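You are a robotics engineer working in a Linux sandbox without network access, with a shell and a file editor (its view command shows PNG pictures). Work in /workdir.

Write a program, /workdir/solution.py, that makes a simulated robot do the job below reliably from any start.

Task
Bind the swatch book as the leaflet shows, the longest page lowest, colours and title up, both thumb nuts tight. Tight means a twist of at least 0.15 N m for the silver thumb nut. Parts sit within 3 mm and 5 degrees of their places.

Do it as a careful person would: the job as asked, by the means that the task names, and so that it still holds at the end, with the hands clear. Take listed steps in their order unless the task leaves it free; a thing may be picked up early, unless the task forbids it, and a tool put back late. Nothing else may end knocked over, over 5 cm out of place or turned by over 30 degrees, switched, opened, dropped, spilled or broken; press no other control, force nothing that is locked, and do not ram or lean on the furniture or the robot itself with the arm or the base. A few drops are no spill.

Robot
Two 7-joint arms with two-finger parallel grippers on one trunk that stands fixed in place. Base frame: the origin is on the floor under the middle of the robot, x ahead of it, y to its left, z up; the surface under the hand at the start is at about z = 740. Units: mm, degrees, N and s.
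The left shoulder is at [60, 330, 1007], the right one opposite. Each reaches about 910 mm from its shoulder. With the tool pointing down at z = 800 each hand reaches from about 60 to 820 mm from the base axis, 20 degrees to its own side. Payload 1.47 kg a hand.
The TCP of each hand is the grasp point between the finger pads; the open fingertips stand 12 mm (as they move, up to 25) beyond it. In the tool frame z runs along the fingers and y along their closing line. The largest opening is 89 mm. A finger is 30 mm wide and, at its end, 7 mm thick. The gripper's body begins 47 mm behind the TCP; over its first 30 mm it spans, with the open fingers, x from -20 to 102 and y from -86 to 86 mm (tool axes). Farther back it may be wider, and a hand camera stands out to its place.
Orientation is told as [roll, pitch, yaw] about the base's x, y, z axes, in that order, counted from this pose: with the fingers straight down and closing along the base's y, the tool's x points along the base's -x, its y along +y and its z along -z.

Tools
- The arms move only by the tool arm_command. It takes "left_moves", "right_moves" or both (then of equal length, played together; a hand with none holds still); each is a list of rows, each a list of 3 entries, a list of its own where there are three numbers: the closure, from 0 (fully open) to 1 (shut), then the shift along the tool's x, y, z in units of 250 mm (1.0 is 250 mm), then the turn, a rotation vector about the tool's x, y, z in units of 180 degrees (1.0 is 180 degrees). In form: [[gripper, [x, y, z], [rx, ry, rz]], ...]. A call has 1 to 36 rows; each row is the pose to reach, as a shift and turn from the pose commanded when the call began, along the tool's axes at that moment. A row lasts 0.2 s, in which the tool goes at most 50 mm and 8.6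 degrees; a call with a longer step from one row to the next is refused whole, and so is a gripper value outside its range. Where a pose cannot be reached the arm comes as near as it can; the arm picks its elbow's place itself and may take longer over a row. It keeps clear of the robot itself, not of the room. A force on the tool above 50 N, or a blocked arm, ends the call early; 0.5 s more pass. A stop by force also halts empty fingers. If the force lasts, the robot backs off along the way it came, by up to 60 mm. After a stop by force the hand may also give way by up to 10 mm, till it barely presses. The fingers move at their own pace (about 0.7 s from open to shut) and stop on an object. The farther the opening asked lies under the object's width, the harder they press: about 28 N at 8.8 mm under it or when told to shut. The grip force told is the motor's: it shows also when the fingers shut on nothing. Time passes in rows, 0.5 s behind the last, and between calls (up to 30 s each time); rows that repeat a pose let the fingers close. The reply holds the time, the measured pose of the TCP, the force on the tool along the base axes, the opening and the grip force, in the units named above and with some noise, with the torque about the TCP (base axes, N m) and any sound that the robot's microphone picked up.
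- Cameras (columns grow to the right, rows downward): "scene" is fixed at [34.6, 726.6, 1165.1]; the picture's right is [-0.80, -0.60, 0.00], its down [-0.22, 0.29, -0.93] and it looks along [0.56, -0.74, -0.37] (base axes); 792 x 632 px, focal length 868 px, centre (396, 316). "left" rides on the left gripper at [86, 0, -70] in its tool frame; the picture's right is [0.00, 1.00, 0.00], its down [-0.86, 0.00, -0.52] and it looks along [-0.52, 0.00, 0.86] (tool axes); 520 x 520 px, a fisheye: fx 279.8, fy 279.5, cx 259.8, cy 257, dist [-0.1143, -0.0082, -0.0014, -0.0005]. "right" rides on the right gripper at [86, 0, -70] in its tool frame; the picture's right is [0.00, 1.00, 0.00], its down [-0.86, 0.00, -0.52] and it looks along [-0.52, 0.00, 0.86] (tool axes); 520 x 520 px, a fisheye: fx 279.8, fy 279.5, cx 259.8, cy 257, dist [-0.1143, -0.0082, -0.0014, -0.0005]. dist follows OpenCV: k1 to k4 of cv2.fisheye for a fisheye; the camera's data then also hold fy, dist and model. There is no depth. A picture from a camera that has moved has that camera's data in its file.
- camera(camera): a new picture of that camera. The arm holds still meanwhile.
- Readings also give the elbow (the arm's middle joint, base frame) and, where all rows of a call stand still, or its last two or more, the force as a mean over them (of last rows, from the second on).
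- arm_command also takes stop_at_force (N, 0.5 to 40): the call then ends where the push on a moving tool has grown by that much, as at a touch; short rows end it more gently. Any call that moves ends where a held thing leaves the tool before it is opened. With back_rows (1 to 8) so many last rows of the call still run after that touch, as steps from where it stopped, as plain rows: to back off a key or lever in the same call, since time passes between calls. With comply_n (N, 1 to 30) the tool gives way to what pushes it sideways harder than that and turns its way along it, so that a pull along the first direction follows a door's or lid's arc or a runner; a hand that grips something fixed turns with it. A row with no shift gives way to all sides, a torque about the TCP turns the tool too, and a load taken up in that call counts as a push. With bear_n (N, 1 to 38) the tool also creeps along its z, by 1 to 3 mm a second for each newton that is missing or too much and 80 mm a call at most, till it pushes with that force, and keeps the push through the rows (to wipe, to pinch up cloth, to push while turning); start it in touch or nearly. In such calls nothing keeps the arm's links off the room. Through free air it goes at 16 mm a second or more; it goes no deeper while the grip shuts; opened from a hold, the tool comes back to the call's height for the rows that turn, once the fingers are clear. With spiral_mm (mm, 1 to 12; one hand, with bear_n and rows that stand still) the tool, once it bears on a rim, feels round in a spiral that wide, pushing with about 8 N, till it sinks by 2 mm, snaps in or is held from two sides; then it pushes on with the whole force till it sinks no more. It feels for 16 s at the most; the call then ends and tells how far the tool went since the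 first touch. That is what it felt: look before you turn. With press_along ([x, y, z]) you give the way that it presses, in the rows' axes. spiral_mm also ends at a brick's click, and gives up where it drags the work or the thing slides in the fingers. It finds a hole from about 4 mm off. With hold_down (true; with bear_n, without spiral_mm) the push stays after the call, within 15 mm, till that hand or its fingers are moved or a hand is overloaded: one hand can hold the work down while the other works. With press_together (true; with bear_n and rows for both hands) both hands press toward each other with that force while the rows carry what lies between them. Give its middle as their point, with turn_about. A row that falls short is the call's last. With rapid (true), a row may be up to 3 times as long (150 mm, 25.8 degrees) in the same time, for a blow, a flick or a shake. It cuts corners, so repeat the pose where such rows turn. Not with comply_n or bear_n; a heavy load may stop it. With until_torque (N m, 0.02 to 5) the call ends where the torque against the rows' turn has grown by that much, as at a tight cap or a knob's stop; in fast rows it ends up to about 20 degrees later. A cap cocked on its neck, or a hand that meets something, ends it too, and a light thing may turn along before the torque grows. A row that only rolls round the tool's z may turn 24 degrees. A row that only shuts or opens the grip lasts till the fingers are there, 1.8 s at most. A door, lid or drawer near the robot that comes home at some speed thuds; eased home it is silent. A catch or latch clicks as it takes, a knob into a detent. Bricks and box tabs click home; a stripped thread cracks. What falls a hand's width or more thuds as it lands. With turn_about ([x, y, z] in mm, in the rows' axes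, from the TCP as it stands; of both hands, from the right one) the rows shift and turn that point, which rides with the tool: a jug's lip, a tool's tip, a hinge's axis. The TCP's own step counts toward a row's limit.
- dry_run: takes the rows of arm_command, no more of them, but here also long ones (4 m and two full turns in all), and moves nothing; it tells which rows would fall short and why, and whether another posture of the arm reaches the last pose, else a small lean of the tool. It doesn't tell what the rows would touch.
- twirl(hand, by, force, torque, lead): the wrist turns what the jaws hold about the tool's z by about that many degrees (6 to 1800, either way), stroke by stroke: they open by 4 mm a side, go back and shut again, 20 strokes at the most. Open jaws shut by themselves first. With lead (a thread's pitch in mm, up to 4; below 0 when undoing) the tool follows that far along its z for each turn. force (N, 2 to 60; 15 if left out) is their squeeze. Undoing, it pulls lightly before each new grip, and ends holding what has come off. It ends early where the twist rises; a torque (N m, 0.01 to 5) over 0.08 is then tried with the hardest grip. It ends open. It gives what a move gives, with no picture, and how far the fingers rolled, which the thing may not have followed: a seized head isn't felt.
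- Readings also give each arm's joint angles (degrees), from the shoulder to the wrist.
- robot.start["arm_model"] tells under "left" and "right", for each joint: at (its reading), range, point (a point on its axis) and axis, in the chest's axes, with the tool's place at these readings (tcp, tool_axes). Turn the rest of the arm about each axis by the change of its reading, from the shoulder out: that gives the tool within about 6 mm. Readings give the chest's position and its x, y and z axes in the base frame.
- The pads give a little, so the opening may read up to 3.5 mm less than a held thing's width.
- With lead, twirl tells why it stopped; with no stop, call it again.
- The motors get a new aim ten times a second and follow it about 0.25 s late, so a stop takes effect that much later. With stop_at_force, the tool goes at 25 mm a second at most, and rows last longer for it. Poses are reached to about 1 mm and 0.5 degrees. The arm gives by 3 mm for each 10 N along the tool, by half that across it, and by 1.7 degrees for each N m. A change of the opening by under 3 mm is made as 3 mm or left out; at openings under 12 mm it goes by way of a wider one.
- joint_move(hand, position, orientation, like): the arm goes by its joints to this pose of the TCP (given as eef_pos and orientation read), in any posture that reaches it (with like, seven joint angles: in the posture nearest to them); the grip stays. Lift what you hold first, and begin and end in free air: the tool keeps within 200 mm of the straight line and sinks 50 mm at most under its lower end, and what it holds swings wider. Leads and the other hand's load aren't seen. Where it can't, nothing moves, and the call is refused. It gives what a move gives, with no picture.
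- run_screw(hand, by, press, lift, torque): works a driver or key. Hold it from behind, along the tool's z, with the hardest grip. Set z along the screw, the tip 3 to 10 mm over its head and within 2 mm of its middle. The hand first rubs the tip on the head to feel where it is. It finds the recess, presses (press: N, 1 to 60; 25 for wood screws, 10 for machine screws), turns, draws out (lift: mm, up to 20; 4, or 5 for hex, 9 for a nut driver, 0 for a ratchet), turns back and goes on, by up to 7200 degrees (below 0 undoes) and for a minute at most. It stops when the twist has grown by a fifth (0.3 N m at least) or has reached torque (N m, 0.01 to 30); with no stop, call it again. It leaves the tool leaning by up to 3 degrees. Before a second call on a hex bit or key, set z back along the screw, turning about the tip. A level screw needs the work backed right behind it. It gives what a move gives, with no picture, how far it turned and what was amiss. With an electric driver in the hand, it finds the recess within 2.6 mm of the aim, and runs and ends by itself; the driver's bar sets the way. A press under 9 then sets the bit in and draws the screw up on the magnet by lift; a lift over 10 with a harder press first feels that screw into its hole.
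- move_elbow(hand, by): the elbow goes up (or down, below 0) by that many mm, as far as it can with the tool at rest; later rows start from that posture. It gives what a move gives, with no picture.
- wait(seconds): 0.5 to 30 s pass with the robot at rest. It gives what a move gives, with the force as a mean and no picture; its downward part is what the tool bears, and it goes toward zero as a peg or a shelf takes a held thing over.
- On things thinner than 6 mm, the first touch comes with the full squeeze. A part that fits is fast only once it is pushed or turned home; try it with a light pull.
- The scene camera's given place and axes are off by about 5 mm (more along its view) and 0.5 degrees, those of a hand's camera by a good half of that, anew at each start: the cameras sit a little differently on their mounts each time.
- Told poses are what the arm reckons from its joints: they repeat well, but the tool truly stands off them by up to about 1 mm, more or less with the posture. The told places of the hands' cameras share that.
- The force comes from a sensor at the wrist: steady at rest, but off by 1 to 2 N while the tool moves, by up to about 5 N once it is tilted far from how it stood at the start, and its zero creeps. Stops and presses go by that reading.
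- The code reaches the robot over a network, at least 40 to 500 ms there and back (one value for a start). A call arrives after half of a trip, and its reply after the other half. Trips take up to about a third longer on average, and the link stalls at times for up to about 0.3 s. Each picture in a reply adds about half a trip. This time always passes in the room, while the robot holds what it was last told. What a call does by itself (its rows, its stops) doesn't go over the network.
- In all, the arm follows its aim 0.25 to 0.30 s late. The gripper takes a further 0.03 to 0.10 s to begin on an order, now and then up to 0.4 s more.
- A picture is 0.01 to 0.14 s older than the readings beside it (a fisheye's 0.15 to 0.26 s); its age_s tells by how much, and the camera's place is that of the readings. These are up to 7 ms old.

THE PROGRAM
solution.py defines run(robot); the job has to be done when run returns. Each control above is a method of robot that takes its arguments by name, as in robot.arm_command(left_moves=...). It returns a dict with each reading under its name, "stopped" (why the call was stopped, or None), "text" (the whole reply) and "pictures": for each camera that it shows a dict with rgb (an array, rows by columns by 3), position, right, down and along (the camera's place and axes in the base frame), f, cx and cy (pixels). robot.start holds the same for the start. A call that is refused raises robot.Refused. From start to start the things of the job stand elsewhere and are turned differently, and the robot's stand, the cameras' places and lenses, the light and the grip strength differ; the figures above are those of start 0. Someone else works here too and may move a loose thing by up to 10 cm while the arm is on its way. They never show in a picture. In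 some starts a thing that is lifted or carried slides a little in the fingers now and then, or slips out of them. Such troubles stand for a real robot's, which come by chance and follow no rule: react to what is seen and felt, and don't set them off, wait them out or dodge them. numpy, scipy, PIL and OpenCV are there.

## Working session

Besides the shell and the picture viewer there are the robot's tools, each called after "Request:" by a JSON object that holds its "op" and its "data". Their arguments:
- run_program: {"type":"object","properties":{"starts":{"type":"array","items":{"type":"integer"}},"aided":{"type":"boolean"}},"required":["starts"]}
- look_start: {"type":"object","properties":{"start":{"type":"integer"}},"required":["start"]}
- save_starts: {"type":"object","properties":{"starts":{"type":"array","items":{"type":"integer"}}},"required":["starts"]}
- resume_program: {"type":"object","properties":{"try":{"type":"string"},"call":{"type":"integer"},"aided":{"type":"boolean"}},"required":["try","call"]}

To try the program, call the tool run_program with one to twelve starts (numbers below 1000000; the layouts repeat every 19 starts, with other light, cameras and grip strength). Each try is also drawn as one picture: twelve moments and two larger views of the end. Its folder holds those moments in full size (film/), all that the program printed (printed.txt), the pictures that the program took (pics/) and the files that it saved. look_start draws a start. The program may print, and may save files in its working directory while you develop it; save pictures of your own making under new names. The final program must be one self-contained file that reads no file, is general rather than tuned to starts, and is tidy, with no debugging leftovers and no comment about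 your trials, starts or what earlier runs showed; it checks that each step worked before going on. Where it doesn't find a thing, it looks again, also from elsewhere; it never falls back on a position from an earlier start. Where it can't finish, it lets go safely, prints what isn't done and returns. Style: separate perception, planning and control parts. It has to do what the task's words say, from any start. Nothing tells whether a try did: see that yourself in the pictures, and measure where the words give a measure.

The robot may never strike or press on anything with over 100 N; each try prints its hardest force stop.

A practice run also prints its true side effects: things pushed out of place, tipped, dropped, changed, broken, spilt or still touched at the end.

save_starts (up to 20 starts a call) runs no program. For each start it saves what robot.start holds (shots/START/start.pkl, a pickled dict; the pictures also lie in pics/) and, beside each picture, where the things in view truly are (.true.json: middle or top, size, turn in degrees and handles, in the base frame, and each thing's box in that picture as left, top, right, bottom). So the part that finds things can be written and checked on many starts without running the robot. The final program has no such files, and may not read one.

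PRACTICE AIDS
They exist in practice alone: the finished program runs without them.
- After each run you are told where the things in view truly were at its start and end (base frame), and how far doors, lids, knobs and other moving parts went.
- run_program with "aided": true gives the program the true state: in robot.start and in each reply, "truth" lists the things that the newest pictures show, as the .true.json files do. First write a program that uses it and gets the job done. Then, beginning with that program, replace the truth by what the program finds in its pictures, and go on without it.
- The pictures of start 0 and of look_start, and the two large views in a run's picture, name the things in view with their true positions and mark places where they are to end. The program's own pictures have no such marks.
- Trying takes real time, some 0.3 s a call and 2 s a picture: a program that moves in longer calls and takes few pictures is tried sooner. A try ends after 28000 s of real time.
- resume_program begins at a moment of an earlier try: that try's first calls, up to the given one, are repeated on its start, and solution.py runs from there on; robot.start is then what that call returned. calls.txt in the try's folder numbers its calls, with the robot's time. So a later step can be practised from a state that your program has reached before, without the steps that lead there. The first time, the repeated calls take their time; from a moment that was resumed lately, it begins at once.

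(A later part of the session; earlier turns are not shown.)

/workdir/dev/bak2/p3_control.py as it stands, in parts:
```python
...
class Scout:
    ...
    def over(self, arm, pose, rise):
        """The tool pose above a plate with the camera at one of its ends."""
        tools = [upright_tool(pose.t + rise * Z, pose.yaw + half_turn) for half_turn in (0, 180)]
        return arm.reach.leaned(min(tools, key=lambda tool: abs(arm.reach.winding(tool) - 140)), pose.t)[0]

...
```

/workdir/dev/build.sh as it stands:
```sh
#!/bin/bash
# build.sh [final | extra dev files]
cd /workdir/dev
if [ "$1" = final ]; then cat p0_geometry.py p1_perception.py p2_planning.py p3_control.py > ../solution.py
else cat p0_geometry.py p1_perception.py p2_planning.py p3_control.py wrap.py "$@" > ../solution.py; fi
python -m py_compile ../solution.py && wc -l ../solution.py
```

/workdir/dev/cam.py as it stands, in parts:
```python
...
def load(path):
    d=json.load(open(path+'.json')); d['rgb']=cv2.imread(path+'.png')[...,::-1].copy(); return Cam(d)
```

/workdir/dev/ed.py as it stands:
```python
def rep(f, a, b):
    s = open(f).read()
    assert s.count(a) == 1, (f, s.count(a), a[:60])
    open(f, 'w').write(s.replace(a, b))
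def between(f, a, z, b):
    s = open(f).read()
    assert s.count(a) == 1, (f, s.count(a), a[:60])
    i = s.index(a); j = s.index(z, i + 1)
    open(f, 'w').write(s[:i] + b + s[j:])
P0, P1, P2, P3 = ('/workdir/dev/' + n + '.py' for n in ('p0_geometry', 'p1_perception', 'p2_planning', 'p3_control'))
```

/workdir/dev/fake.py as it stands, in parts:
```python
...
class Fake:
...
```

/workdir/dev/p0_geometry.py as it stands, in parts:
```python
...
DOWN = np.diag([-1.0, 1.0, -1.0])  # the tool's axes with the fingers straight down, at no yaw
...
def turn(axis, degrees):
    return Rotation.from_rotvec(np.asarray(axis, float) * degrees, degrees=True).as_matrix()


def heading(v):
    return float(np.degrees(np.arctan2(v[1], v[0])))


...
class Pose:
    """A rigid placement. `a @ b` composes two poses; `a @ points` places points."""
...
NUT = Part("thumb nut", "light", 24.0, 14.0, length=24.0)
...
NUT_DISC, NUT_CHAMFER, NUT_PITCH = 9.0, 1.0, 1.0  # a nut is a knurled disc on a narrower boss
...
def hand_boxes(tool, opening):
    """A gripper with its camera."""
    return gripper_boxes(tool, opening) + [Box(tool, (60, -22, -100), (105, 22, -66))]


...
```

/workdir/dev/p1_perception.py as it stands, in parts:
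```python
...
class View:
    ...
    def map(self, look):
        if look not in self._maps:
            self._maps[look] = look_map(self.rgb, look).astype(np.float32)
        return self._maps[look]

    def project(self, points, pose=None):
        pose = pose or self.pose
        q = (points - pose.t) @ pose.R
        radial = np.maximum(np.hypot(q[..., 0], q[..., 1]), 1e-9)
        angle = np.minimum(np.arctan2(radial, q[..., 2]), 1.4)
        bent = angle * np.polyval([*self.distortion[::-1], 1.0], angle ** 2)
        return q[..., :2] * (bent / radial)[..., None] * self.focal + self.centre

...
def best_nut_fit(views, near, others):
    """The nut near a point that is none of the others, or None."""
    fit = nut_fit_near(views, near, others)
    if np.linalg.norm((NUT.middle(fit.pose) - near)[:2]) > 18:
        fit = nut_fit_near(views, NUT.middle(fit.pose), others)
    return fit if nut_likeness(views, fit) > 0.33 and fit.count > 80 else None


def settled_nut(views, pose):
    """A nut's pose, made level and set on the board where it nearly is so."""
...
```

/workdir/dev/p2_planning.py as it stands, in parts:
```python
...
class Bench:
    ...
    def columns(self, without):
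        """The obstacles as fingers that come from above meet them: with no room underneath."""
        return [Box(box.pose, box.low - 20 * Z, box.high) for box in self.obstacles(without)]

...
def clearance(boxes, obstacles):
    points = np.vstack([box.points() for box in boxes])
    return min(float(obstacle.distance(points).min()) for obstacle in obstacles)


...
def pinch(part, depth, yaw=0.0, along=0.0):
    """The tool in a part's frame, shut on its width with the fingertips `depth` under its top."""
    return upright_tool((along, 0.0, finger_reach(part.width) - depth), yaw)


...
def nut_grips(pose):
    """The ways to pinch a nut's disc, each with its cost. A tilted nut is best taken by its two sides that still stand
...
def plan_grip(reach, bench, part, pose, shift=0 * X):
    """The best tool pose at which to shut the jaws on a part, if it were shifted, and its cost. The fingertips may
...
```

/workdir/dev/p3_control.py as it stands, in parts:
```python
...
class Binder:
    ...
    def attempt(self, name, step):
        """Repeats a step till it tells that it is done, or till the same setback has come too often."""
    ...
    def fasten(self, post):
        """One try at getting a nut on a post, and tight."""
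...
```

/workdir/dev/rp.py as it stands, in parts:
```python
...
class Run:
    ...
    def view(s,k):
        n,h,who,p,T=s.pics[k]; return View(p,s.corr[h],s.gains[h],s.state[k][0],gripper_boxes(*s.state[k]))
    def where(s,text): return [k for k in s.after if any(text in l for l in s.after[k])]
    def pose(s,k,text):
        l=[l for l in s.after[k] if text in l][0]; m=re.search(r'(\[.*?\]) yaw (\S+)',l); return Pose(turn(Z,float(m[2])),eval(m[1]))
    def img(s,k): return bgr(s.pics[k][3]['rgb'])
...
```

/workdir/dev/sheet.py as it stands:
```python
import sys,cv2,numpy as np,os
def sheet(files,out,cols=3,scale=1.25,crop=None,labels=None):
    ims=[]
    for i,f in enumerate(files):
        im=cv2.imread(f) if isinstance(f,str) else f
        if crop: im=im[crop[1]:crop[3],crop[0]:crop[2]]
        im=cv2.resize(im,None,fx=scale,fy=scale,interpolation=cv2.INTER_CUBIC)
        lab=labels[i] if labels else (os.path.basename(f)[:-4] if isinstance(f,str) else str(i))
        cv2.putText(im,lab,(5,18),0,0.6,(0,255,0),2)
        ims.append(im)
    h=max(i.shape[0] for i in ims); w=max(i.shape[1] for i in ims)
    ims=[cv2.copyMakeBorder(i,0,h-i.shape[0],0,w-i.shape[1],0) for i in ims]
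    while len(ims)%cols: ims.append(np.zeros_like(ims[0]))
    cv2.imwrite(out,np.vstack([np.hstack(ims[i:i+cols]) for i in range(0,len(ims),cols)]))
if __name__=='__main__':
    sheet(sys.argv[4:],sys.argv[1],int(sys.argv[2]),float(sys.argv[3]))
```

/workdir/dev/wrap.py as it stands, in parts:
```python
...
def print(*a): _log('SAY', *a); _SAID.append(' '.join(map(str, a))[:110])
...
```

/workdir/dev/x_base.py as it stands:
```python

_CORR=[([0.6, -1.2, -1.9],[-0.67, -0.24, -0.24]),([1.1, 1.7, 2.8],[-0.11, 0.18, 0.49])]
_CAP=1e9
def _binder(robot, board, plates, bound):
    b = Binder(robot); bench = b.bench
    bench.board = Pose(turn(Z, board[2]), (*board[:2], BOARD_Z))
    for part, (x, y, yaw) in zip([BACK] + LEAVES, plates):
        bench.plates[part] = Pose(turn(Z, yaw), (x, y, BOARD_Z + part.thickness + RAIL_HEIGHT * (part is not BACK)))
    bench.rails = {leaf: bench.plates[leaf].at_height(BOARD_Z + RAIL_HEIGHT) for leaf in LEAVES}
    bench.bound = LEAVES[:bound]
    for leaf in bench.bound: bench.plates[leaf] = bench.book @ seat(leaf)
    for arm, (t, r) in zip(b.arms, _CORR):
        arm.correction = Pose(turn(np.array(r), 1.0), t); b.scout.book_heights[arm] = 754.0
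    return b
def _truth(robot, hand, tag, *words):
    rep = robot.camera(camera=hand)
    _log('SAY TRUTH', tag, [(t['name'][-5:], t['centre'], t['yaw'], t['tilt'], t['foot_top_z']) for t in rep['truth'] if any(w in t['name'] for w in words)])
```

```bash
cd /workdir/runs/048_start654 && for n in 830 924 1021 1122 1220 1309; do sed -n "$((n-2)),$((n-1))p" log.txt | sed 's/ J \[.*\]//; s/rpy //; s/<pick.*fasten//' | cut -c1-210; done; cd /workdir/dev; cat > b.py <<'E'
from rp import *
r=Run('048_start654')
ks=[k for k in r.where('best_nut_fit') if any('tilt 15' in l for l in r.after[k])][:2]
print(ks,[r.after[k] for k in ks]); print([l[:100] for l in r.lines[:830] if 'book back' in l][-1])
k=ks[1]
cv2.imwrite('/tmp/m.png',np.hstack([cv2.resize(cv2.getRectSubPix(r.img(j),(160,160),tuple(map(float,r.view(j).project(np.array([533,89,759.]))))),None,fx=3,fy=3,interpolation=cv2.INTER_CUBIC) for j in (k-2,k-1,k)]))
views=[r.view(j) for j in (k-2,k-1,k)]
f=best_nut_fit(views,np.array([533,89,762.]),[]); p=settled_nut(views,f.pose); print(p.t,p.R[:,2],p.tilt); pickle.dump((p.R,p.t),open('r.pkl','wb'))
E
python3 b.py
```

```text
#565 t1138.2/1881 r 1 settle<take<f2 pos [540.8, 88.7, 798.8] [-4.3, -20.9, -162.7] w 40.0 F [-0.2, -1.0, -0.1]   
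#566 t1141.9/1886 r 16 feel<take<f2 pos [534.8, 87.9, 783.5] [-4.2, -20.9, -162.7] w 40.0 F [-0.2, -0.9, 0.5] {'stop_at_force': 3.5} STOP stopped in row 15 (right hand): the force on the tool changed by as much
#618 t1239.6/1991 r 1 settle<take<f2 pos [536.6, 92.1, 798.9] [0.8, -16.9, -134.7] w 39.7 F [-0.1, -0.9, -0.2]   
#619 t1243.2/1996 r 16 feel<take<f2 pos [533.0, 88.7, 784.1] [0.8, -16.9, -134.7] w 39.7 F [-0.3, -1.0, 1.0] {'stop_at_force': 3.5} STOP stopped in row 14 (right hand): the force on the tool changed by as much 
#668 t1337.9/2094 r 1 settle<take<f2 pos [541.0, 88.8, 798.8] [-4.8, -19.8, -160.7] w 40.3 F [0.2, -1.2, -0.3]   
#669 t1341.8/2099 r 16 feel<take<f2 pos [535.0, 88.1, 783.6] [-4.7, -19.9, -160.7] w 40.3 F [-0.1, -1.4, 0.8] {'stop_at_force': 3.5} STOP stopped in row 15 (right hand): the force on the tool changed by as much
#722 t1443.0/2197 r 1 settle<take<f2 pos [545.1, 86.2, 796.8] [1.9, 28.8, -11.1] w 40.0 F [0.2, -1.4, -0.4]   
#723 t1446.1/2201 r 16 feel<take<f2 pos [539.1, 88.0, 784.6] [2.0, 28.8, -11.1] w 40.0 F [0.7, -1.3, 0.1] {'stop_at_force': 3.5} STOP stopped in row 12 (right hand): the force on the tool changed by as much as 
#773 t1548.0/2300 r 1 settle<take<f2 pos [545.1, 85.5, 797.2] [2.1, 29.0, -11.7] w 39.7 F [0.3, -1.2, -0.2]   
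#774 t1551.5/2304 r 16 feel<take<f2 pos [538.7, 86.9, 784.3] [2.2, 28.9, -11.7] w 39.7 F [0.6, -1.8, 0.7] {'stop_at_force': 3.5} STOP stopped in row 14 (right hand): the force on the tool changed by as much as 
#821 t1642.4/2392 r 3 move<travel<take pos [535.9, 92.5, 799.1] [0.7, -17.0, -134.4] w 40.0 F [-0.1, -0.9, -0.1]   
#822 t1646.0/2396 r 16 feel<take<f2 pos [532.9, 89.4, 784.2] [0.8, -16.9, -134.4] w 40.0 F [-0.2, -0.9, 0.4] {'stop_at_force': 3.5} STOP stopped in row 14 (right hand): the force on the tool changed by as much 
[68, 79] [['   = fit_nut<nut_fit_near [533.0, 181.1, 747.0] yaw 112.9 tilt 178.4 out 0.79 marks 1.00 n 176 doubt [0.21, 0.18, 0.22, 1.09, 0.98, 2.99] moved [-1.0, 5.2, -2.6] 0.0s', '   = fit_nut<nut_fit_near [533.1, 181.3, 756.1] yaw 113.9 tilt 4.2 out 0.92 marks 0.38 n 129 doubt [0.17, 0.11, 0.29, 2.06, 1.97, 4.75] moved [0.9, -0.0, -3.3] 0.0s', '   = fit_nut<nut_fit_near [533.3, 181.2, 761.4] yaw 90.9 tilt 22.5 out 0.64 marks 0.68 n 154 doubt [0.19, 0.1, 0.23, 1.33, 1.2, 3.79] moved [0.2, -0.1, 0.5] 0.0s', '   = fit_nut<nut_fit_near [532.9, 181.2, 760.7] yaw 104.0 tilt 13.8 out 0.54 marks 0.78 n 130 doubt [0.21, 0.11, 0.26, 2.27, 2.44, 2.62] moved [-0.2, -1.0, 2.1] 0.0s', '   = fit_nut<nut_fit_near [532.9, 181.5, 761.7] yaw 102.4 tilt 23.0 out 0.53 marks 0.62 n 155 doubt [0.23, 0.12, 0.24, 1.29, 1.29, 3.05] moved [0.2, -0.2, 1.5] 0.0s', '   = fit_nut<nut_fit_near [532.5, 180.8, 761.2] yaw 130.5 tilt 15.4 out 0.48 marks 0.95 n 126 doubt [0.22, 0.11, 0.34, 2.91, 3.81, 1.8] moved [0.7, -0.2, -0.5] 0.0s', '   = fit_nut<nut_fit_near [533.2, 180.9, 747.1] yaw 179.5 tilt 178.7 out 0.82 marks 1.00 n 175 doubt [0.2, 0.19, 0.22, 0.94, 0.87, 18.23] moved [0.2, 0.0, -0.4] 0.0s', '   = fit_nut<nut_fit_near [533.2, 180.9, 747.1] yaw -178.4 tilt 178.7 out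 0.81 marks 1.00 n 175 doubt [0.18, 0.19, 0.24, 1.34, 0.9, 9.12] moved [-2.3, 0.0, -0.5] 0.0s', '   = fit_nut<nut_fit_near [533.1, 180.9, 747.2] yaw -109.2 tilt 178.8 out 0.81 marks 1.00 n 175 doubt [0.18, 0.2, 0.23, 0.99, 0.89, 6.06] moved [-0.3, -1.4, -0.5] 0.0s', '   = fit_nut<nut_fit_near [533.4, 180.9, 756.9] yaw -6.6 tilt 7.0 out 0.83 marks 0.57 n 130 doubt [0.15, 0.1, 0.33, 1.73, 2.0, 3.56] moved [-0.0, 0.0, -1.4] 0.0s', '   = fit_nut<nut_fit_near [533.1, 180.9, 747.2] yaw -38.1 tilt 178.7 out 0.81 marks 1.00 n 175 doubt [0.21, 0.19, 0.21, 1.31, 0.94, 8.34] moved [2.3, -0.8, -2.0] 0.0s', '   = fit_nut<nut_fit_near [533.2, 180.9, 747.1] yaw 108.2 tilt 178.8 out 0.83 marks 1.00 n 175 doubt [0.2, 0.19, 0.22, 1.0, 0.96, 6.92] moved [-0.3, 2.4, -0.5] 0.0s', '   = best_nut_fit<examine_nut [533.2, 180.9, 747.1] yaw 108.2 tilt 178.8 out 0.83 marks 1.00 n 175 doubt [0.2, 0.19, 0.22, 1.0, 0.96, 6.92] 3.5s'], ['   = fit_nut<nut_fit_near [533.4, 88.4, 754.5] yaw -172.2 tilt 39.9 out 0.54 marks 0.42 n 151 doubt [0.23, 0.11, 0.26, 2.07, 1.16, 9.45] moved [-0.1, 0.3, 1.4] 0.0s', '   = fit_nut<nut_fit_near [534.0, 86.6, 751.8] yaw -159.5 tilt 45.5 out 0.47 marks 0.50 n 160 doubt [0.3, 0.13, 0.28, 1.22, 1.45, 10.14] moved [0.1, -0.7, 0.1] 0.0s', '   = fit_nut<nut_fit_near [534.8, 88.4, 752.0] yaw 172.5 tilt 27.5 out 0.57 marks 0.50 n 129 doubt [0.19, 0.11, 0.36, 2.9, 2.15, 10.65] moved [0.1, 0.5, 2.3] 0.0s', '   = fit_nut<nut_fit_near [534.3, 88.0, 753.0] yaw -163.5 tilt 29.4 out 0.50 marks 0.42 n 130 doubt [0.2, 0.11, 0.38, 2.74, 2.24, 16.28] moved [-0.3, 0.8, 3.4] 0.0s', '   = fit_nut<nut_fit_near [544.0, 87.5, 740.2] yaw -173.3 tilt 137.5 out 0.41 marks 0.47 n 190 doubt [0.33, 0.24, 0.29, 1.29, 1.3, 6.67] moved [-0.9, 0.4, 0.9] 0.0s', '   = fit_nut<nut_fit_near [544.6, 89.8, 738.7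] yaw -143.5 tilt 137.0 out 0.29 marks 0.37 n 192 doubt [0.29, 0.25, 0.35, 1.26, 1.33, 4.46] moved [0.0, -1.0, -0.6] 0.0s', '   = fit_nut<nut_fit_near [536.0, 89.8, 753.3] yaw -179.0 tilt 153.2 out 0.80 marks 1.00 n 178 doubt [0.18, 0.19, 0.19, 0.92, 0.83, 7.3] moved [0.2, 1.0, 0.7] 0.0s', '   = fit_nut<nut_fit_near [536.0, 89.8, 753.3] yaw -143.4 tilt 153.3 out 0.81 marks 1.00 n 178 doubt [0.19, 0.19, 0.19, 0.88, 0.81, 5.86] moved [1.8, -1.7, -0.8] 0.0s', '   = fit_nut<nut_fit_near [536.0, 89.8, 753.3] yaw -179.1 tilt 153.2 out 0.81 marks 1.00 n 178 doubt [0.19, 0.19, 0.18, 0.9, 0.81, 6.52] moved [-2.0, 1.0, -1.5] 0.0s', '   = fit_nut<nut_fit_near [536.0, 89.7, 753.3] yaw 179.1 tilt 153.5 out 0.80 marks 1.00 n 177 doubt [0.18, 0.19, 0.21, 1.16, 0.82, 4.56] moved [2.6, 1.0, -0.4] 0.0s', '   = fit_nut<nut_fit_near [536.0, 89.9, 753.3] yaw -154.6 tilt 153.0 out 0.82 marks 1.00 n 178 doubt [0.2, 0.19, 0.17, 1.33, 0.8, 11.14] moved [-0.7, -1.6, -1.5] 0.0s', '   = fit_nut<nut_fit_near [535.9, 90.0, 753.3] yaw -103.2 tilt 153.4 out 0.81 marks 1.00 n 178 doubt [0.21, 0.18, 0.21, 0.95, 1.37, 8.19] moved [4.6, -1.2, 1.2] 0.0s', '   = best_nut_fit<examine_nut [536.0, 89.9, 753.3] yaw -154.6 tilt 153.0 out 0.82 marks 1.00 n 178 doubt [0.2, 0.19, 0.17, 1.33, 0.8, 11.14] 3.2s']]
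   = fit_plate<fit_book book back [580.5, 71.5, 754.0] yaw -73.4 tilt 0.0 out 0.89 marks 0.89 n 110 
[535.99  89.79 753.08] [ 0.44  0.11 -0.89] 153.34468626806918
```

View /tmp/m.png

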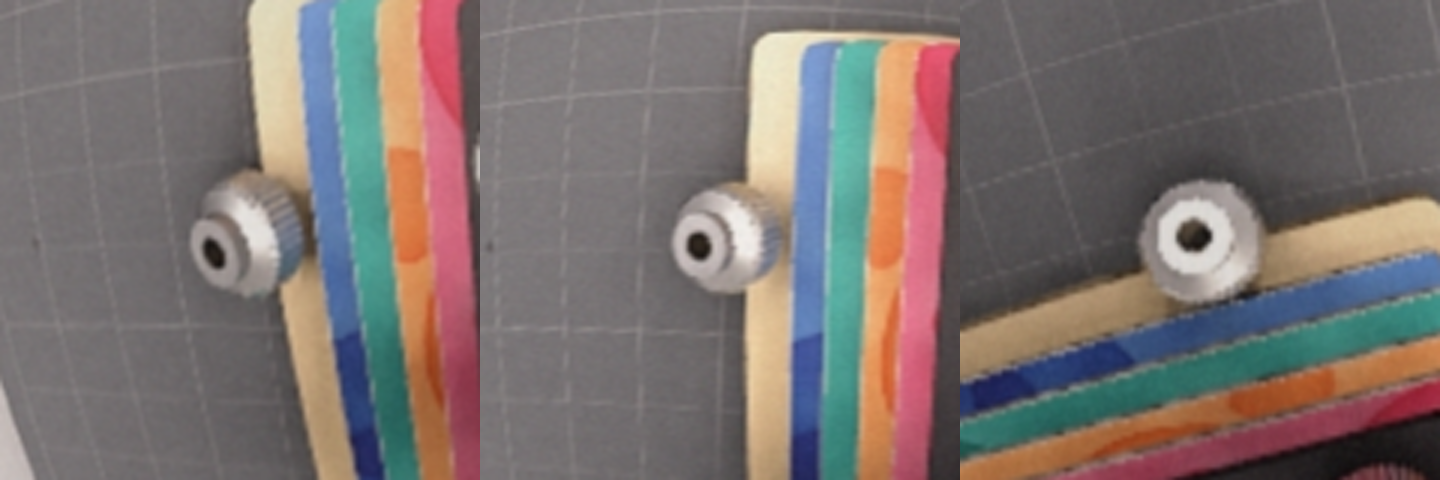

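```bash
cd /workdir/dev && cat > a.py <<'E'
from ed import *
between(P2,'def nut_grips(pose):','def plate_grips','''def nut_grips(pose):
    """The ways to pinch a nut's disc, each with its cost. A tilted nut is best taken by its two sides that still stand
    upright. If it lies on its side or its face, the hand leans the same way and takes it with the fingers' lower corners,
    so that it can turn it over. Where there is no room for that, upright fingers will do."""
    disc = pose @ (-NUT_DISC / 2 * Z)
    best = [np.interp(pose.tilt, (60, 90, 180), values) for values in ((0, 30, 30), (0, -4, -11))]
    holds = [(*best, 0.0)] + [(0, along, 25.0) for along in (0, -9, 9)]
    if 6 < pose.tilt < 170:
        ways = product([heading(pose.R[:, 2])], (0, 180), (0, -30, 30, -60, 60))
    else:
        ways = product(range(0, 360, 15), [180], [0])
    return [(Pose(turn(Z, way + askew) @ turn(Y, lean), disc) @ pinch(NUT, 5.0, yaw, along), cost + 25.0 * bool(askew))
            for (way, yaw, askew), (lean, along, cost) in product(ways, holds)]


''')
E
python3 a.py; cat > b.py <<'E'
from fake import *
exec(open('x_base.py').read())
f=Fake(); b=_binder(f,(589,108,-76),[(580.5,71.5,-73.4),(608,319,-74),(555,-107,-79),(643,-85,-75),(521,297,-78),(720,-65,-77)],5)
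p=Pose(*pickle.load(open('r.pkl','rb')))
for k in range(5):
    g,c=plan_grip(b.arms[1].reach,b.bench,NUT,p); b.bench.failed_grips.append(g)
    print(g.t,Rotation.from_matrix(g.R@DOWN.T).as_euler('xyz',degrees=True),round(c),clearance(hand_boxes(g,40),b.bench.columns(p)))
E
python3 b.py; grep -n "fit_camera_mount\|search_board" ../runs/048_start654/log.txt; sed -n 773,790p ../runs/048_start654/log.txt | cut -c1-100
```

```text
[525.31  87.1  776.81] [   0.      0.   -165.88] 60 -1.8547886365731756
[525.31  87.1  776.81] [   0.      0.   -165.88] 100 -1.8547886365731756
[542.76  91.49 776.81] [   0.      0.   -165.88] 132 -7.854788636573176
[525.31  87.1  776.81] [   0.      0.   -165.88] 140 -1.8547886365731756
[527.58  83.03 774.41] [   0.      0.   -135.88] 153 -7.260448078056129
9:   = search_board<survey [592.0, 106.0, 748.0] yaw -76.5 tilt 0.0 0.6s
40:   = fit_camera_mount<calibrate [-0.7, -0.7, 5.3] [-0.12, 0.12, 0.38] [520.3, 296.8, 761.7] yaw -78.2 tilt 0.4 1.00 0.2s
65:   = fit_camera_mount<calibrate [-1.5, -3.0, 1.3] [-0.13, 0.23, 0.32] [555.7, -107.4, 762.2] yaw -79.1 tilt 0.3 0.99 0.2s
#543 t1093.8/1826 r 14 move<travel<park<withdraw<recover pos [489.4, -500.3, 959.0] rpy [-0.1, -0.3,
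#544 t1094.8/1827 r 1 move<travel<park<withdraw<recover pos [490.7, -499.5, 957.0] rpy [0.1, 0.1, -1
#545 t1097.3/1829 l joint_move straighten<recover pos [510.5, 230.9, 966.7] rpy [0.0, -0.1, 137.3] w
#546 t1099.8/1831 r joint_move straighten<recover pos [509.9, -231.1, 967.5] rpy [0.1, 0.0, -137.3] 
#547 t1102.6/1834 l 6 move<travel<park<engage<look_over<locate_book pos [488.8, 497.8, 957.0] rpy [0
#548 t1104.4/1836 l 1 move<travel<park<engage<look_over<locate_book pos [489.4, 500.5, 957.1] rpy [-
#549 t1107.1/1839 r 9 move<travel<look_from<look_over<locate_book<fasten pos [599.8, 76.3, 828.8] rp
#550 t1108.8/1841 r 1 look<look_from<look_over<locate_book<fasten<f2 pos [600.7, 77.7, 829.5] rpy [0
#551 PIC 77 right look<look_from<look_over<locate_book<fasten<f2
   = best_plate_fit<locate_book cover [599.2, 78.2, 770.2] yaw -72.6 tilt 0.1 out 0.94 marks 1.00 n 
   = best_plate_fit<locate cover [599.2, 78.2, 770.2] yaw -72.6 tilt 0.1 out 0.94 marks 1.00 n 248 d
   = fit_plate<fit_book book back [580.5, 71.5, 754.0] yaw -73.4 tilt 0.0 out 0.89 marks 0.89 n 110 
   = fit_nut<nut_height [614.6, 29.5, 785.3] yaw -73.4 tilt 0.0 out 0.31 marks 0.02 n 88 doubt [0.48
   = fit_nut<nut_height [614.6, 29.6, 786.5] yaw -73.4 tilt 0.0 out 0.30 marks 0.21 n 88 doubt [0.48
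   = fit_nut<nut_height [614.7, 29.5, 790.9] yaw -73.4 tilt 0.1 out 0.29 marks 0.00 n 88 doubt [0.49
#552 t1111.2/1844 r 1 move<travel<look_from<examine_nut<examined<fetch_nut pos [585.3, 54.4, 861.4] 
#553 t1113.0/1846 r 1 look<look_from<examine_nut<examined<fetch_nut<fasten pos [586.0, 53.2, 862.4] 
#554 PIC 78 right look<look_from<examine_nut<examined<fetch_nut<fasten
```

```bash
cd /workdir/dev && cat > x_slide.py <<'E'

def _test(robot):
    global _CORR
    _CORR = [([-0.7, -0.7, 5.3], [-0.12, 0.12, 0.38]), ([-1.5, -3.0, 1.3], [-0.13, 0.23, 0.32])]
    b = _binder(robot,(592,106,-76.5),[(580.5,71.5,-73.4),(608,319,-74),(555,-107,-79),(643,-85,-75),(521,297,-78),(720,-65,-77)],5)
    b.bench.fastened = [0]; b.book_ready = True
    print(b.attempt('tighten', lambda: b.fasten(1)))
E
./build.sh x_base.py x_slide.py
```

```text
2009 ../solution.py
```

Request:
{"op": "resume_program", "data": {"try": "048_start654", "call": 548, "aided": true}}

```text
start 654: the program ran to its end; ended at 1712 s after 167 calls; force stops 0; side effects: none; picture: runs/049_start654/film.png
truly, at the start (base frame, mm): blue swatch page middle [608.0, 319.0, 760.0], turned -74.0 degrees; teal swatch page middle [555.0, -107.0, 760.0], turned -79.0 degrees; orange swatch page middle [643.0, -85.0, 760.0], turned -75.0 degrees; pink swatch page middle [521.0, 297.0, 760.0], turned -78.0 degrees; black book cover middle [720.0, -65.0, 761.0], turned -77.0 degrees; silver thumb nut middle [690.0, 275.0, 755.0], turned 10.0 degrees; silver thumb nut middle [712.0, 144.0, 755.0], turned 91.0 degrees; swatch book back middle [595.0, 109.0, 763.0], turned -76.0 degrees; grey project board middle [589.0, 108.0, 749.0], turned -76.0 degrees; swatch book leaflet middle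 [874.0, 180.0, 873.0], turned -75.0 degrees
truly, at the end (base frame, mm): blue swatch page middle [586.0, 72.0, 755.0], turned -76.0 degrees; teal swatch page middle [590.0, 74.0, 758.0], turned -75.0 degrees; orange swatch page middle [594.0, 75.0, 761.0], turned -75.0 degrees; pink swatch page middle [598.0, 76.0, 764.0], turned -75.0 degrees; black book cover middle [601.0, 77.0, 768.0], turned -74.0 degrees; silver thumb nut middle [589.0, 125.0, 777.0], turned -69.0 degrees; silver thumb nut middle [615.0, 28.0, 777.0], turned 41.0 degrees; swatch book back middle [582.0, 71.0, 763.0], turned -75.0 degrees; grey project board middle [589.0, 108.0, 749.0], turned -76.0 degrees; swatch book leaflet middle [874.0, 180.0, 873.0], turned -75.0 degrees
True [165 calls, 1711.3 s, real 4748]
```

```bash
cd /workdir/runs/049_start654 && grep "best_nut_fit\|SAY\|set_jaws<take" log.txt | cut -c1-130
```

```text
   = best_nut_fit<examine_nut [535.3, 90.7, 753.6] yaw -147.0 tilt 151.6 out 0.84 marks 1.00 n 168 doubt [0.2, 0.19, 0.21, 0.93, 0
   = best_nut_fit<examine_nut [535.4, 90.6, 752.6] yaw -150.3 tilt 153.5 out 0.82 marks 1.00 n 268 doubt [0.15, 0.12, 0.09, 0.76, 
   = best_nut_fit<examine_nut [536.8, 89.8, 752.4] yaw -143.4 tilt 151.4 out 0.80 marks 1.00 n 176 doubt [0.2, 0.22, 0.22, 1.05, 1
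   = best_nut_fit<examine_nut [536.2, 89.7, 753.4] yaw 169.1 tilt 152.7 out 0.82 marks 1.00 n 274 doubt [0.15, 0.14, 0.1, 0.65, 0.
#39 t1181.5/2722 r 1 set_jaws<take<pick<fetch_nut<fasten pos [532.9, 89.7, 845.7] rpy [0.2, 0.0, 172.1] w 40.0 F [0.0, -0.9, 0.2] 
#45 t1191.2/2739 r 1 set_jaws<take<pick<fetch_nut<fasten pos [525.7, 87.2, 779.4] rpy [-0.3, 0.3, -165.3] w 23.2 F [-0.1, -0.8, 0.
   = best_nut_fit<examine_nut [496.8, 88.2, 773.8] yaw 71.2 tilt 72.1 out 0.42 marks 0.58 n 173 doubt [0.28, 0.15, 0.08, 0.54, 0.5
   = best_nut_fit<examine_nut [501.0, 87.2, 761.1] yaw -22.6 tilt 85.8 out 0.50 marks 0.90 n 250 doubt [0.18, 0.12, 0.1, 0.54, 0.7
#67 t1233.9/2812 r 1 set_jaws<take<pick<fetch_nut<fasten pos [500.7, 87.2, 842.0] rpy [0.1, 0.0, 173.5] w 39.7 F [-0.1, -0.9, 0.0]
#74 t1245.5/2827 r 1 set_jaws<take<pick<fetch_nut<fasten pos [501.3, 87.2, 779.8] rpy [-0.3, -22.4, -138.8] w 24.0 F [-0.1, -0.9, 
   = best_nut_fit<examine_nut [494.3, 79.1, 761.6] yaw 67.5 tilt 3.1 out 0.92 marks 1.00 n 127 doubt [0.08, 0.1, 0.23, 1.62, 1.96,
#90 t1273.5/2878 r 1 set_jaws<take<pick<fetch_nut<fasten pos [497.4, 84.5, 842.2] rpy [0.0, 0.2, 3.6] w 40.0 F [0.2, -1.1, 0.0] J 
#96 t1284.5/2891 r 1 set_jaws<take<pick<fetch_nut<fasten pos [494.9, 79.5, 777.1] rpy [0.1, 0.1, -60.2] w 23.2 F [0.0, -0.9, 0.4] 
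SAY True
```

```bash
cd /workdir/runs && grep -h "twirl.*STOP" 043*/log.txt | sed 's/.*STOP //' | sed 's/rolled.*T \[.*, \(.*\)\]/Tz \1/' | cut -c1-130 | sort | uniq -c | sort -rn | head -12; grep -ho "HEARD.*" 043*/log.txt | cut -c1-80 | sort | uniq -c | head; cd /workdir/dev && cp p?_*.py bak6/ && ./build.sh final && python3 - <<'E'
import ast,re
src=open('/workdir/solution.py').read(); t=ast.parse(src)
names=[n.name for n in ast.walk(t) if isinstance(n,(ast.FunctionDef,ast.ClassDef))]
for n in t.body:
    if isinstance(n,ast.Assign): names+=[x.id for x in ast.walk(n.targets[0]) if isinstance(x,ast.Name)]
    if isinstance(n,(ast.Import,ast.ImportFrom)): names+=[a.asname or a.name for a in n.names]
print('unused',[n for n in set(names) if len(re.findall(r'\b'+n+r'\b',src))<2 and not n.startswith('__')])
print('longest',max(map(len,src.split('\n')))); print(re.findall(r'.*(?:open\(|truth|print\(|pickle|start \d).*',src))
E
sed -n 1,22p ../solution.py
```

```text
     21 the twist at the wrist rose to the torque asked for Tz 0.0
     10 the twist at the wrist rose to the torque asked for Tz -0.01
      8 the twist at the wrist rose to the torque asked for Tz 0.01
      3 the twist at the wrist rose to the torque asked for Tz -0.02
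      2 the twist at the wrist rose to the torque asked for Tz 0.04
      2 the twist at the wrist rose to the torque asked for Tz -0.03
      1 the twist at the wrist rose to the torque asked for Tz 0.03
      1 the twist at the wrist rose to the torque asked for Tz 0.02
1918 ../solution.py
unused []
longest 134
['        print("Not done: " + "; ".join(undone) if undone else "The swatch book is bound.")', '        print(f"{when}: {trouble}")']
"""Binds a swatch book: four pages and a cover go over the posts of the back, then two thumb nuts.

Units are mm, degrees and N. A part's frame has its origin in the middle of its top face and z up;
a plate's x runs along its length and its y towards the spine.
"""
from collections import Counter
from dataclasses import dataclass, field
from itertools import dropwhile, product, takewhile

import cv2
import numpy as np
from scipy.ndimage import gaussian_filter1d
from scipy.spatial.transform import Rotation

# ======================================================================================
# Geometry
# ======================================================================================

X, Y, Z = np.eye(3)
DOWN = np.diag([-1.0, 1.0, -1.0])  # the tool's axes with the fingers straight down, at no yaw
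```

Request:
{"op": "run_program", "data": {"starts": [700,701,702,703,704,705,706,707,708,709,710,711]}}

```text
start 700: the program ran to its end; ended at 1098 s after 440 calls; force stops 0; side effects: none; picture: runs/050_start700/film.png
truly, at the start (base frame, mm): blue swatch page middle [637.0, 293.0, 760.0], turned -76.0 degrees; teal swatch page middle [570.0, -131.0, 760.0], turned -81.0 degrees; orange swatch page middle [658.0, -112.0, 760.0], turned -77.0 degrees; pink swatch page middle [549.0, 273.0, 760.0], turned -80.0 degrees; black book cover middle [736.0, -95.0, 761.0], turned -79.0 degrees; silver thumb nut middle [687.0, 172.0, 755.0], turned 173.0 degrees; silver thumb nut middle [565.0, -16.0, 755.0], turned 160.0 degrees; swatch book back middle [617.0, 84.0, 763.0], turned -78.0 degrees; grey project board middle [611.0, 82.0, 749.0], turned -78.0 degrees
truly, at the end (base frame, mm): blue swatch page middle [624.0, 83.0, 755.0], turned -79.0 degrees; teal swatch page middle [628.0, 84.0, 758.0], turned -79.0 degrees; orange swatch page middle [632.0, 84.0, 761.0], turned -79.0 degrees; pink swatch page middle [636.0, 85.0, 764.0], turned -79.0 degrees; black book cover middle [639.0, 86.0, 768.0], turned -79.0 degrees; silver thumb nut middle [648.0, 37.0, 777.0], turned 30.0 degrees; silver thumb nut middle [630.0, 135.0, 777.0], turned 23.0 degrees
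To tighten the left thumb nut: the fingers didn't shut on the thumb nut
The swatch book is bound.

start 701: the program ran to its end; ended at 979 s after 388 calls; force stops 0; side effects: none; picture: runs/050_start701/film.png
truly, at the start (base frame, mm): blue swatch page middle [639.0, 270.0, 760.0], turned -84.0 degrees; teal swatch page middle [512.0, -140.0, 760.0], turned -89.0 degrees; orange swatch page middle [602.0, -133.0, 760.0], turned -85.0 degrees; pink swatch page middle [549.0, 264.0, 760.0], turned -88.0 degrees; black book cover middle [682.0, -128.0, 761.0], turned -87.0 degrees; silver thumb nut middle [479.0, 63.0, 755.0], turned 22.0 degrees; silver thumb nut middle [672.0, -8.0, 755.0], turned -115.0 degrees; swatch book back middle [590.0, 66.0, 763.0], turned -86.0 degrees; grey project board middle [583.0, 66.0, 749.0], turned -86.0 degrees
truly, at the end (base frame, mm): blue swatch page middle [598.0, 68.0, 755.0], turned -86.0 degrees; teal swatch page middle [602.0, 68.0, 758.0], turned -86.0 degrees; orange swatch page middle [606.0, 69.0, 761.0], turned -86.0 degrees; pink swatch page middle [609.0, 69.0, 764.0], turned -86.0 degrees; black book cover middle [613.0, 69.0, 768.0], turned -86.0 degrees; silver thumb nut middle [611.0, 118.0, 777.0], turned -106.0 degrees; silver thumb nut middle [617.0, 19.0, 777.0], turned 10.0 degrees
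The swatch book is bound.

start 702: the program ran to its end; ended at 1044 s after 374 calls; force stops 0; side effects: none; picture: runs/050_start702/film.png
truly, at the start (base frame, mm): blue swatch page middle [656.0, 170.0, 760.0], turned -88.0 degrees; teal swatch page middle [501.0, -230.0, 760.0], turned -93.0 degrees; orange swatch page middle [591.0, -230.0, 760.0], turned -89.0 degrees; pink swatch page middle [566.0, 170.0, 760.0], turned -92.0 degrees; black book cover middle [671.0, -230.0, 761.0], turned -91.0 degrees; silver thumb nut middle [511.0, 177.0, 755.0], turned -93.0 degrees; silver thumb nut middle [463.0, -99.0, 755.0], turned 30.0 degrees; swatch book back middle [592.0, -30.0, 763.0], turned -90.0 degrees; grey project board middle [586.0, -30.0, 749.0], turned -90.0 degrees
truly, at the end (base frame, mm): blue swatch page middle [597.0, -32.0, 755.0], turned -92.0 degrees; teal swatch page middle [602.0, -32.0, 758.0], turned -92.0 degrees; orange swatch page middle [606.0, -32.0, 761.0], turned -92.0 degrees; pink swatch page middle [610.0, -32.0, 764.0], turned -92.0 degrees; black book cover middle [613.0, -32.0, 768.0], turned -92.0 degrees; silver thumb nut middle [615.0, 18.0, 777.0], turned 109.0 degrees; silver thumb nut middle [612.0, -82.0, 777.0], turned 180.0 degrees; beech feed block middle [545.0, 751.0, 765.0], turned -87.0 degrees; black hand wheel middle [660.0, 736.0, 782.0], turned -100.0 degrees; black bearing clamp middle [525.0, 831.0, 748.0], turned -87.0 degrees; parts rest middle [660.0, 826.0, 751.0], turned -90.0 degrees; silver bearing block middle [525.0, 881.0, 759.0], turned -90.0 degrees; white bed plate middle [682.0, 851.0, 765.0], turned 0.0 degrees
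The swatch book is bound.

start 703: the program ran to its end; ended at 1174 s after 499 calls; force stops 0; side effects: none; picture: runs/050_start703/film.png
truly, at the start (base frame, mm): blue swatch page middle [612.0, 275.0, 760.0], turned -80.0 degrees; teal swatch page middle [512.0, -142.0, 760.0], turned -85.0 degrees; orange swatch page middle [601.0, -130.0, 760.0], turned -81.0 degrees; pink swatch page middle [523.0, 263.0, 760.0], turned -84.0 degrees; black book cover middle [680.0, -119.0, 761.0], turned -83.0 degrees; silver thumb nut middle [671.0, 306.0, 755.0], turned -129.0 degrees; silver thumb nut middle [395.0, 175.0, 748.0], turned 153.0 degrees; swatch book back middle [576.0, 68.0, 763.0], turned -82.0 degrees; grey project board middle [569.0, 67.0, 749.0], turned -82.0 degrees
truly, at the end (base frame, mm): blue swatch page middle [581.0, 69.0, 755.0], turned -84.0 degrees; teal swatch page middle [585.0, 70.0, 758.0], turned -84.0 degrees; orange swatch page middle [589.0, 69.0, 761.0], turned -84.0 degrees; pink swatch page middle [593.0, 70.0, 764.0], turned -83.0 degrees; black book cover middle [597.0, 71.0, 768.0], turned -84.0 degrees; silver thumb nut middle [602.0, 21.0, 777.0], turned 98.0 degrees; silver thumb nut middle [592.0, 120.0, 777.0], turned 148.0 degrees; black hand wheel middle [541.0, 837.0, 782.0], turned -93.0 degrees; beech feed block middle [425.0, 836.0, 765.0], turned -79.0 degrees
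To tighten the right thumb nut: the fingers didn't shut on the thumb nut
The swatch book is bound.

start 704: the program ran to its end; ended at 1014 s after 416 calls; force stops 0; side effects: none; picture: runs/050_start704/film.png
truly, at the start (base frame, mm): blue swatch page middle [646.0, 297.0, 760.0], turned -75.0 degrees; teal swatch page middle [582.0, -128.0, 760.0], turned -80.0 degrees; orange swatch page middle [670.0, -108.0, 760.0], turned -76.0 degrees; pink swatch page middle [558.0, 277.0, 760.0], turned -79.0 degrees; black book cover middle [748.0, -90.0, 761.0], turned -78.0 degrees; silver thumb nut middle [682.0, 185.0, 755.0], turned -13.0 degrees; silver thumb nut middle [518.0, 216.0, 755.0], turned -160.0 degrees; swatch book back middle [628.0, 88.0, 763.0], turned -77.0 degrees; grey project board middle [621.0, 86.0, 749.0], turned -77.0 degrees; swatch book leaflet middle [889.0, 239.0, 873.0], turned -77.0 degrees
truly, at the end (base frame, mm): blue swatch page middle [633.0, 87.0, 755.0], turned -78.0 degrees; teal swatch page middle [637.0, 88.0, 758.0], turned -79.0 degrees; orange swatch page middle [642.0, 89.0, 761.0], turned -78.0 degrees; pink swatch page middle [645.0, 90.0, 764.0], turned -78.0 degrees; black book cover middle [649.0, 91.0, 768.0], turned -78.0 degrees; silver thumb nut middle [659.0, 42.0, 777.0], turned -133.0 degrees; silver thumb nut middle [639.0, 140.0, 777.0], turned 99.0 degrees; black hand wheel middle [526.0, 850.0, 782.0], turned -88.0 degrees; beech feed block middle [411.0, 839.0, 765.0], turned -74.0 degrees
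The swatch book is bound.

start 705: the program ran to its end; ended at 1076 s after 450 calls; force stops 0; side effects: none; picture: runs/050_start705/film.png
truly, at the start (base frame, mm): blue swatch page middle [707.0, 297.0, 760.0], turned -75.0 degrees; teal swatch page middle [644.0, -127.0, 760.0], turned -80.0 degrees; orange swatch page middle [732.0, -107.0, 760.0], turned -76.0 degrees; pink swatch page middle [619.0, 277.0, 760.0], turned -79.0 degrees; black book cover middle [810.0, -90.0, 761.0], turned -78.0 degrees; silver thumb nut middle [494.0, 328.0, 755.0], turned 67.0 degrees; silver thumb nut middle [556.0, 19.0, 755.0], turned -175.0 degrees; swatch book back middle [689.0, 88.0, 763.0], turned -77.0 degrees; grey project board middle [683.0, 87.0, 749.0], turned -77.0 degrees
truly, at the end (base frame, mm): blue swatch page middle [694.0, 88.0, 755.0], turned -78.0 degrees; teal swatch page middle [697.0, 89.0, 758.0], turned -78.0 degrees; orange swatch page middle [701.0, 89.0, 761.0], turned -78.0 degrees; pink swatch page middle [705.0, 90.0, 764.0], turned -77.0 degrees; black book cover middle [709.0, 91.0, 768.0], turned -77.0 degrees; silver thumb nut middle [698.0, 141.0, 777.0], turned -101.0 degrees; silver thumb nut middle [719.0, 43.0, 777.0], turned -21.0 degrees
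The swatch book is bound.

start 706: the program ran to its end; ended at 941 s after 375 calls; force stops 0; side effects: none; picture: runs/050_start706/film.png
truly, at the start (base frame, mm): blue swatch page middle [550.0, 139.0, 760.0], turned -95.0 degrees; teal swatch page middle [350.0, -241.0, 760.0], turned -100.0 degrees; orange swatch page middle [440.0, -251.0, 760.0], turned -96.0 degrees; pink swatch page middle [461.0, 149.0, 760.0], turned -99.0 degrees; black book cover middle [519.0, -260.0, 761.0], turned -98.0 degrees; silver thumb nut middle [432.0, 283.0, 755.0], turned -161.0 degrees; silver thumb nut middle [556.0, -90.0, 755.0], turned -152.0 degrees; swatch book back middle [464.0, -52.0, 763.0], turned -97.0 degrees; grey project board middle [458.0, -52.0, 749.0], turned -97.0 degrees; swatch book leaflet middle [748.0, -49.0, 873.0], turned -99.0 degrees
truly, at the end (base frame, mm): blue swatch page middle [469.0, -54.0, 755.0], turned -98.0 degrees; teal swatch page middle [474.0, -55.0, 758.0], turned -98.0 degrees; orange swatch page middle [477.0, -55.0, 761.0], turned -98.0 degrees; pink swatch page middle [481.0, -56.0, 764.0], turned -98.0 degrees; black book cover middle [485.0, -56.0, 768.0], turned -98.0 degrees; silver thumb nut middle [493.0, -7.0, 777.0], turned 16.0 degrees; silver thumb nut middle [479.0, -106.0, 777.0], turned 12.0 degrees; black hand wheel middle [620.0, 701.0, 782.0], turned -107.0 degrees; beech feed block middle [507.0, 729.0, 765.0], turned -94.0 degrees; black bearing clamp middle [497.0, 811.0, 748.0], turned -93.0 degrees; parts rest middle [630.0, 790.0, 751.0], turned -97.0 degrees; white bed plate middle [655.0, 813.0, 765.0], turned -7.0 degrees; silver bearing block middle [502.0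, 860.0, 759.0], turned -96.0 degrees
The swatch book is bound.

start 707: the program ran to its end; ended at 1138 s after 433 calls; force stops 0; side effects: none; picture: runs/050_start707/film.png
truly, at the start (base frame, mm): blue swatch page middle [631.0, 275.0, 760.0], turned -77.0 degrees; teal swatch page middle [552.0, -147.0, 760.0], turned -82.0 degrees; orange swatch page middle [640.0, -130.0, 760.0], turned -78.0 degrees; pink swatch page middle [542.0, 258.0, 760.0], turned -81.0 degrees; black book cover middle [719.0, -116.0, 761.0], turned -80.0 degrees; silver thumb nut middle [536.0, -12.0, 755.0], turned 40.0 degrees; silver thumb nut middle [726.0, 160.0, 755.0], turned -43.0 degrees; swatch book back middle [605.0, 67.0, 763.0], turned -79.0 degrees; grey project board middle [598.0, 66.0, 749.0], turned -79.0 degrees
truly, at the end (base frame, mm): blue swatch page middle [611.0, 64.0, 755.0], turned -82.0 degrees; teal swatch page middle [615.0, 65.0, 758.0], turned -82.0 degrees; orange swatch page middle [618.0, 65.0, 761.0], turned -81.0 degrees; pink swatch page middle [623.0, 66.0, 764.0], turned -81.0 degrees; black book cover middle [626.0, 67.0, 768.0], turned -81.0 degrees; silver thumb nut middle [619.0, 116.0, 777.0], turned -100.0 degrees; silver thumb nut middle [634.0, 17.0, 777.0], turned 166.0 degrees; black hand wheel middle [532.0, 832.0, 782.0], turned -90.0 degrees
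To tighten the right thumb nut: the nut sits askew in the fingers
The swatch book is bound.

start 708: the program ran to its end; ended at 1029 s after 403 calls; force stops 0; side effects: none; picture: runs/050_start708/film.png
truly, at the start (base frame, mm): blue swatch page middle [579.0, 269.0, 760.0], turned -81.0 degrees; teal swatch page middle [477.0, -148.0, 760.0], turned -86.0 degrees; orange swatch page middle [566.0, -136.0, 760.0], turned -82.0 degrees; pink swatch page middle [490.0, 257.0, 760.0], turned -85.0 degrees; black book cover middle [645.0, -126.0, 761.0], turned -84.0 degrees; silver thumb nut middle [411.0, 135.0, 755.0], turned 150.0 degrees; silver thumb nut middle [366.0, 211.0, 755.0], turned 165.0 degrees; swatch book back middle [542.0, 62.0, 763.0], turned -83.0 degrees; grey project board middle [535.0, 61.0, 749.0], turned -83.0 degrees
truly, at the end (base frame, mm): blue swatch page middle [546.0, 61.0, 755.0], turned -85.0 degrees; teal swatch page middle [550.0, 61.0, 758.0], turned -85.0 degrees; orange swatch page middle [554.0, 62.0, 761.0], turned -85.0 degrees; pink swatch page middle [558.0, 61.0, 764.0], turned -85.0 degrees; black book cover middle [562.0, 62.0, 768.0], turned -85.0 degrees; silver thumb nut middle [568.0, 13.0, 777.0], turned -63.0 degrees; silver thumb nut middle [559.0, 112.0, 777.0], turned 17.0 degrees; black hand wheel middle [511.0, 831.0, 782.0], turned -93.0 degrees; beech feed block middle [395.0, 831.0, 765.0], turned -80.0 degrees
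The swatch book is bound.

start 709: the program ran to its end; ended at 936 s after 383 calls; force stops 0; side effects: none; picture: runs/050_start709/film.png
truly, at the start (base frame, mm): blue swatch page middle [731.0, 126.0, 760.0], turned -96.0 degrees; teal swatch page middle [524.0, -250.0, 760.0], turned -101.0 degrees; orange swatch page middle [613.0, -262.0, 760.0], turned -97.0 degrees; pink swatch page middle [641.0, 138.0, 760.0], turned -100.0 degrees; black book cover middle [692.0, -273.0, 761.0], turned -99.0 degrees; silver thumb nut middle [712.0, -42.0, 755.0], turned 77.0 degrees; silver thumb nut middle [553.0, 1.0, 755.0], turned -122.0 degrees; swatch book back middle [641.0, -64.0, 763.0], turned -98.0 degrees; grey project board middle [635.0, -63.0, 749.0], turned -98.0 degrees
truly, at the end (base frame, mm): blue swatch page middle [646.0, -64.0, 755.0], turned -99.0 degrees; teal swatch page middle [650.0, -65.0, 758.0], turned -99.0 degrees; orange swatch page middle [654.0, -65.0, 761.0], turned -99.0 degrees; pink swatch page middle [658.0, -66.0, 764.0], turned -98.0 degrees; black book cover middle [661.0, -66.0, 768.0], turned -99.0 degrees; silver thumb nut middle [654.0, -116.0, 777.0], turned 158.0 degrees; silver thumb nut middle [670.0, -18.0, 777.0], turned 94.0 degrees
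The swatch book is bound.

start 710: the program ran to its end; ended at 1106 s after 460 calls; force stops 0; side effects: none; picture: runs/050_start710/film.png
truly, at the start (base frame, mm): blue swatch page middle [534.0, 173.0, 760.0], turned -92.0 degrees; teal swatch page middle [348.0, -214.0, 760.0], turned -97.0 degrees; orange swatch page middle [438.0, -221.0, 760.0], turned -93.0 degrees; pink swatch page middle [444.0, 180.0, 760.0], turned -96.0 degrees; black book cover middle [518.0, -227.0, 761.0], turned -95.0 degrees; silver thumb nut middle [310.0, 245.0, 750.0], turned 119.0 degrees; silver thumb nut middle [308.0, -29.0, 755.0], turned -154.0 degrees; swatch book back middle [455.0, -21.0, 763.0], turned -94.0 degrees; grey project board middle [448.0, -21.0, 749.0], turned -94.0 degrees; swatch book leaflet middle [732.0, -78.0, 873.0], turned -96.0 degrees
truly, at the end (base frame, mm): blue swatch page middle [461.0, -20.0, 755.0], turned -95.0 degrees; teal swatch page middle [464.0, -20.0, 758.0], turned -95.0 degrees; orange swatch page middle [468.0, -21.0, 761.0], turned -95.0 degrees; pink swatch page middle [472.0, -21.0, 764.0], turned -95.0 degrees; black book cover middle [476.0, -21.0, 768.0], turned -95.0 degrees; silver thumb nut middle [482.0, 28.0, 777.0], turned -53.0 degrees; silver thumb nut middle [472.0, -72.0, 777.0], turned -24.0 degrees
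To tighten the left thumb nut: the fingers didn't shut on the thumb nut
The swatch book is bound.

start 711: the program ran to its end; ended at 1289 s after 472 calls; force stops 0; side effects: none; picture: runs/050_start711/film.png
truly, at the start (base frame, mm): blue swatch page middle [608.0, 319.0, 760.0], turned -74.0 degrees; teal swatch page middle [555.0, -107.0, 760.0], turned -79.0 degrees; orange swatch page middle [643.0, -85.0, 760.0], turned -75.0 degrees; pink swatch page middle [521.0, 297.0, 760.0], turned -78.0 degrees; black book cover middle [720.0, -65.0, 761.0], turned -77.0 degrees; silver thumb nut middle [690.0, 275.0, 755.0], turned 10.0 degrees; silver thumb nut middle [712.0, 144.0, 755.0], turned 91.0 degrees; swatch book back middle [595.0, 109.0, 763.0], turned -76.0 degrees; grey project board middle [589.0, 108.0, 749.0], turned -76.0 degrees
truly, at the end (base frame, mm): blue swatch page middle [603.0, 113.0, 755.0], turned -77.0 degrees; teal swatch page middle [607.0, 114.0, 758.0], turned -77.0 degrees; orange swatch page middle [611.0, 114.0, 761.0], turned -77.0 degrees; pink swatch page middle [614.0, 115.0, 764.0], turned -76.0 degrees; black book cover middle [618.0, 117.0, 768.0], turned -76.0 degrees; silver thumb nut middle [607.0, 165.0, 777.0], turned -73.0 degrees; silver thumb nut middle [630.0, 68.0, 777.0], turned -9.0 degrees; black hand wheel middle [474.0, 869.0, 782.0], turned -86.0 degrees; beech feed block middle [359.0, 855.0, 765.0], turned -73.0 degrees
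To tighten the left thumb nut: the nut isn't down and tight
The swatch book is bound.
```

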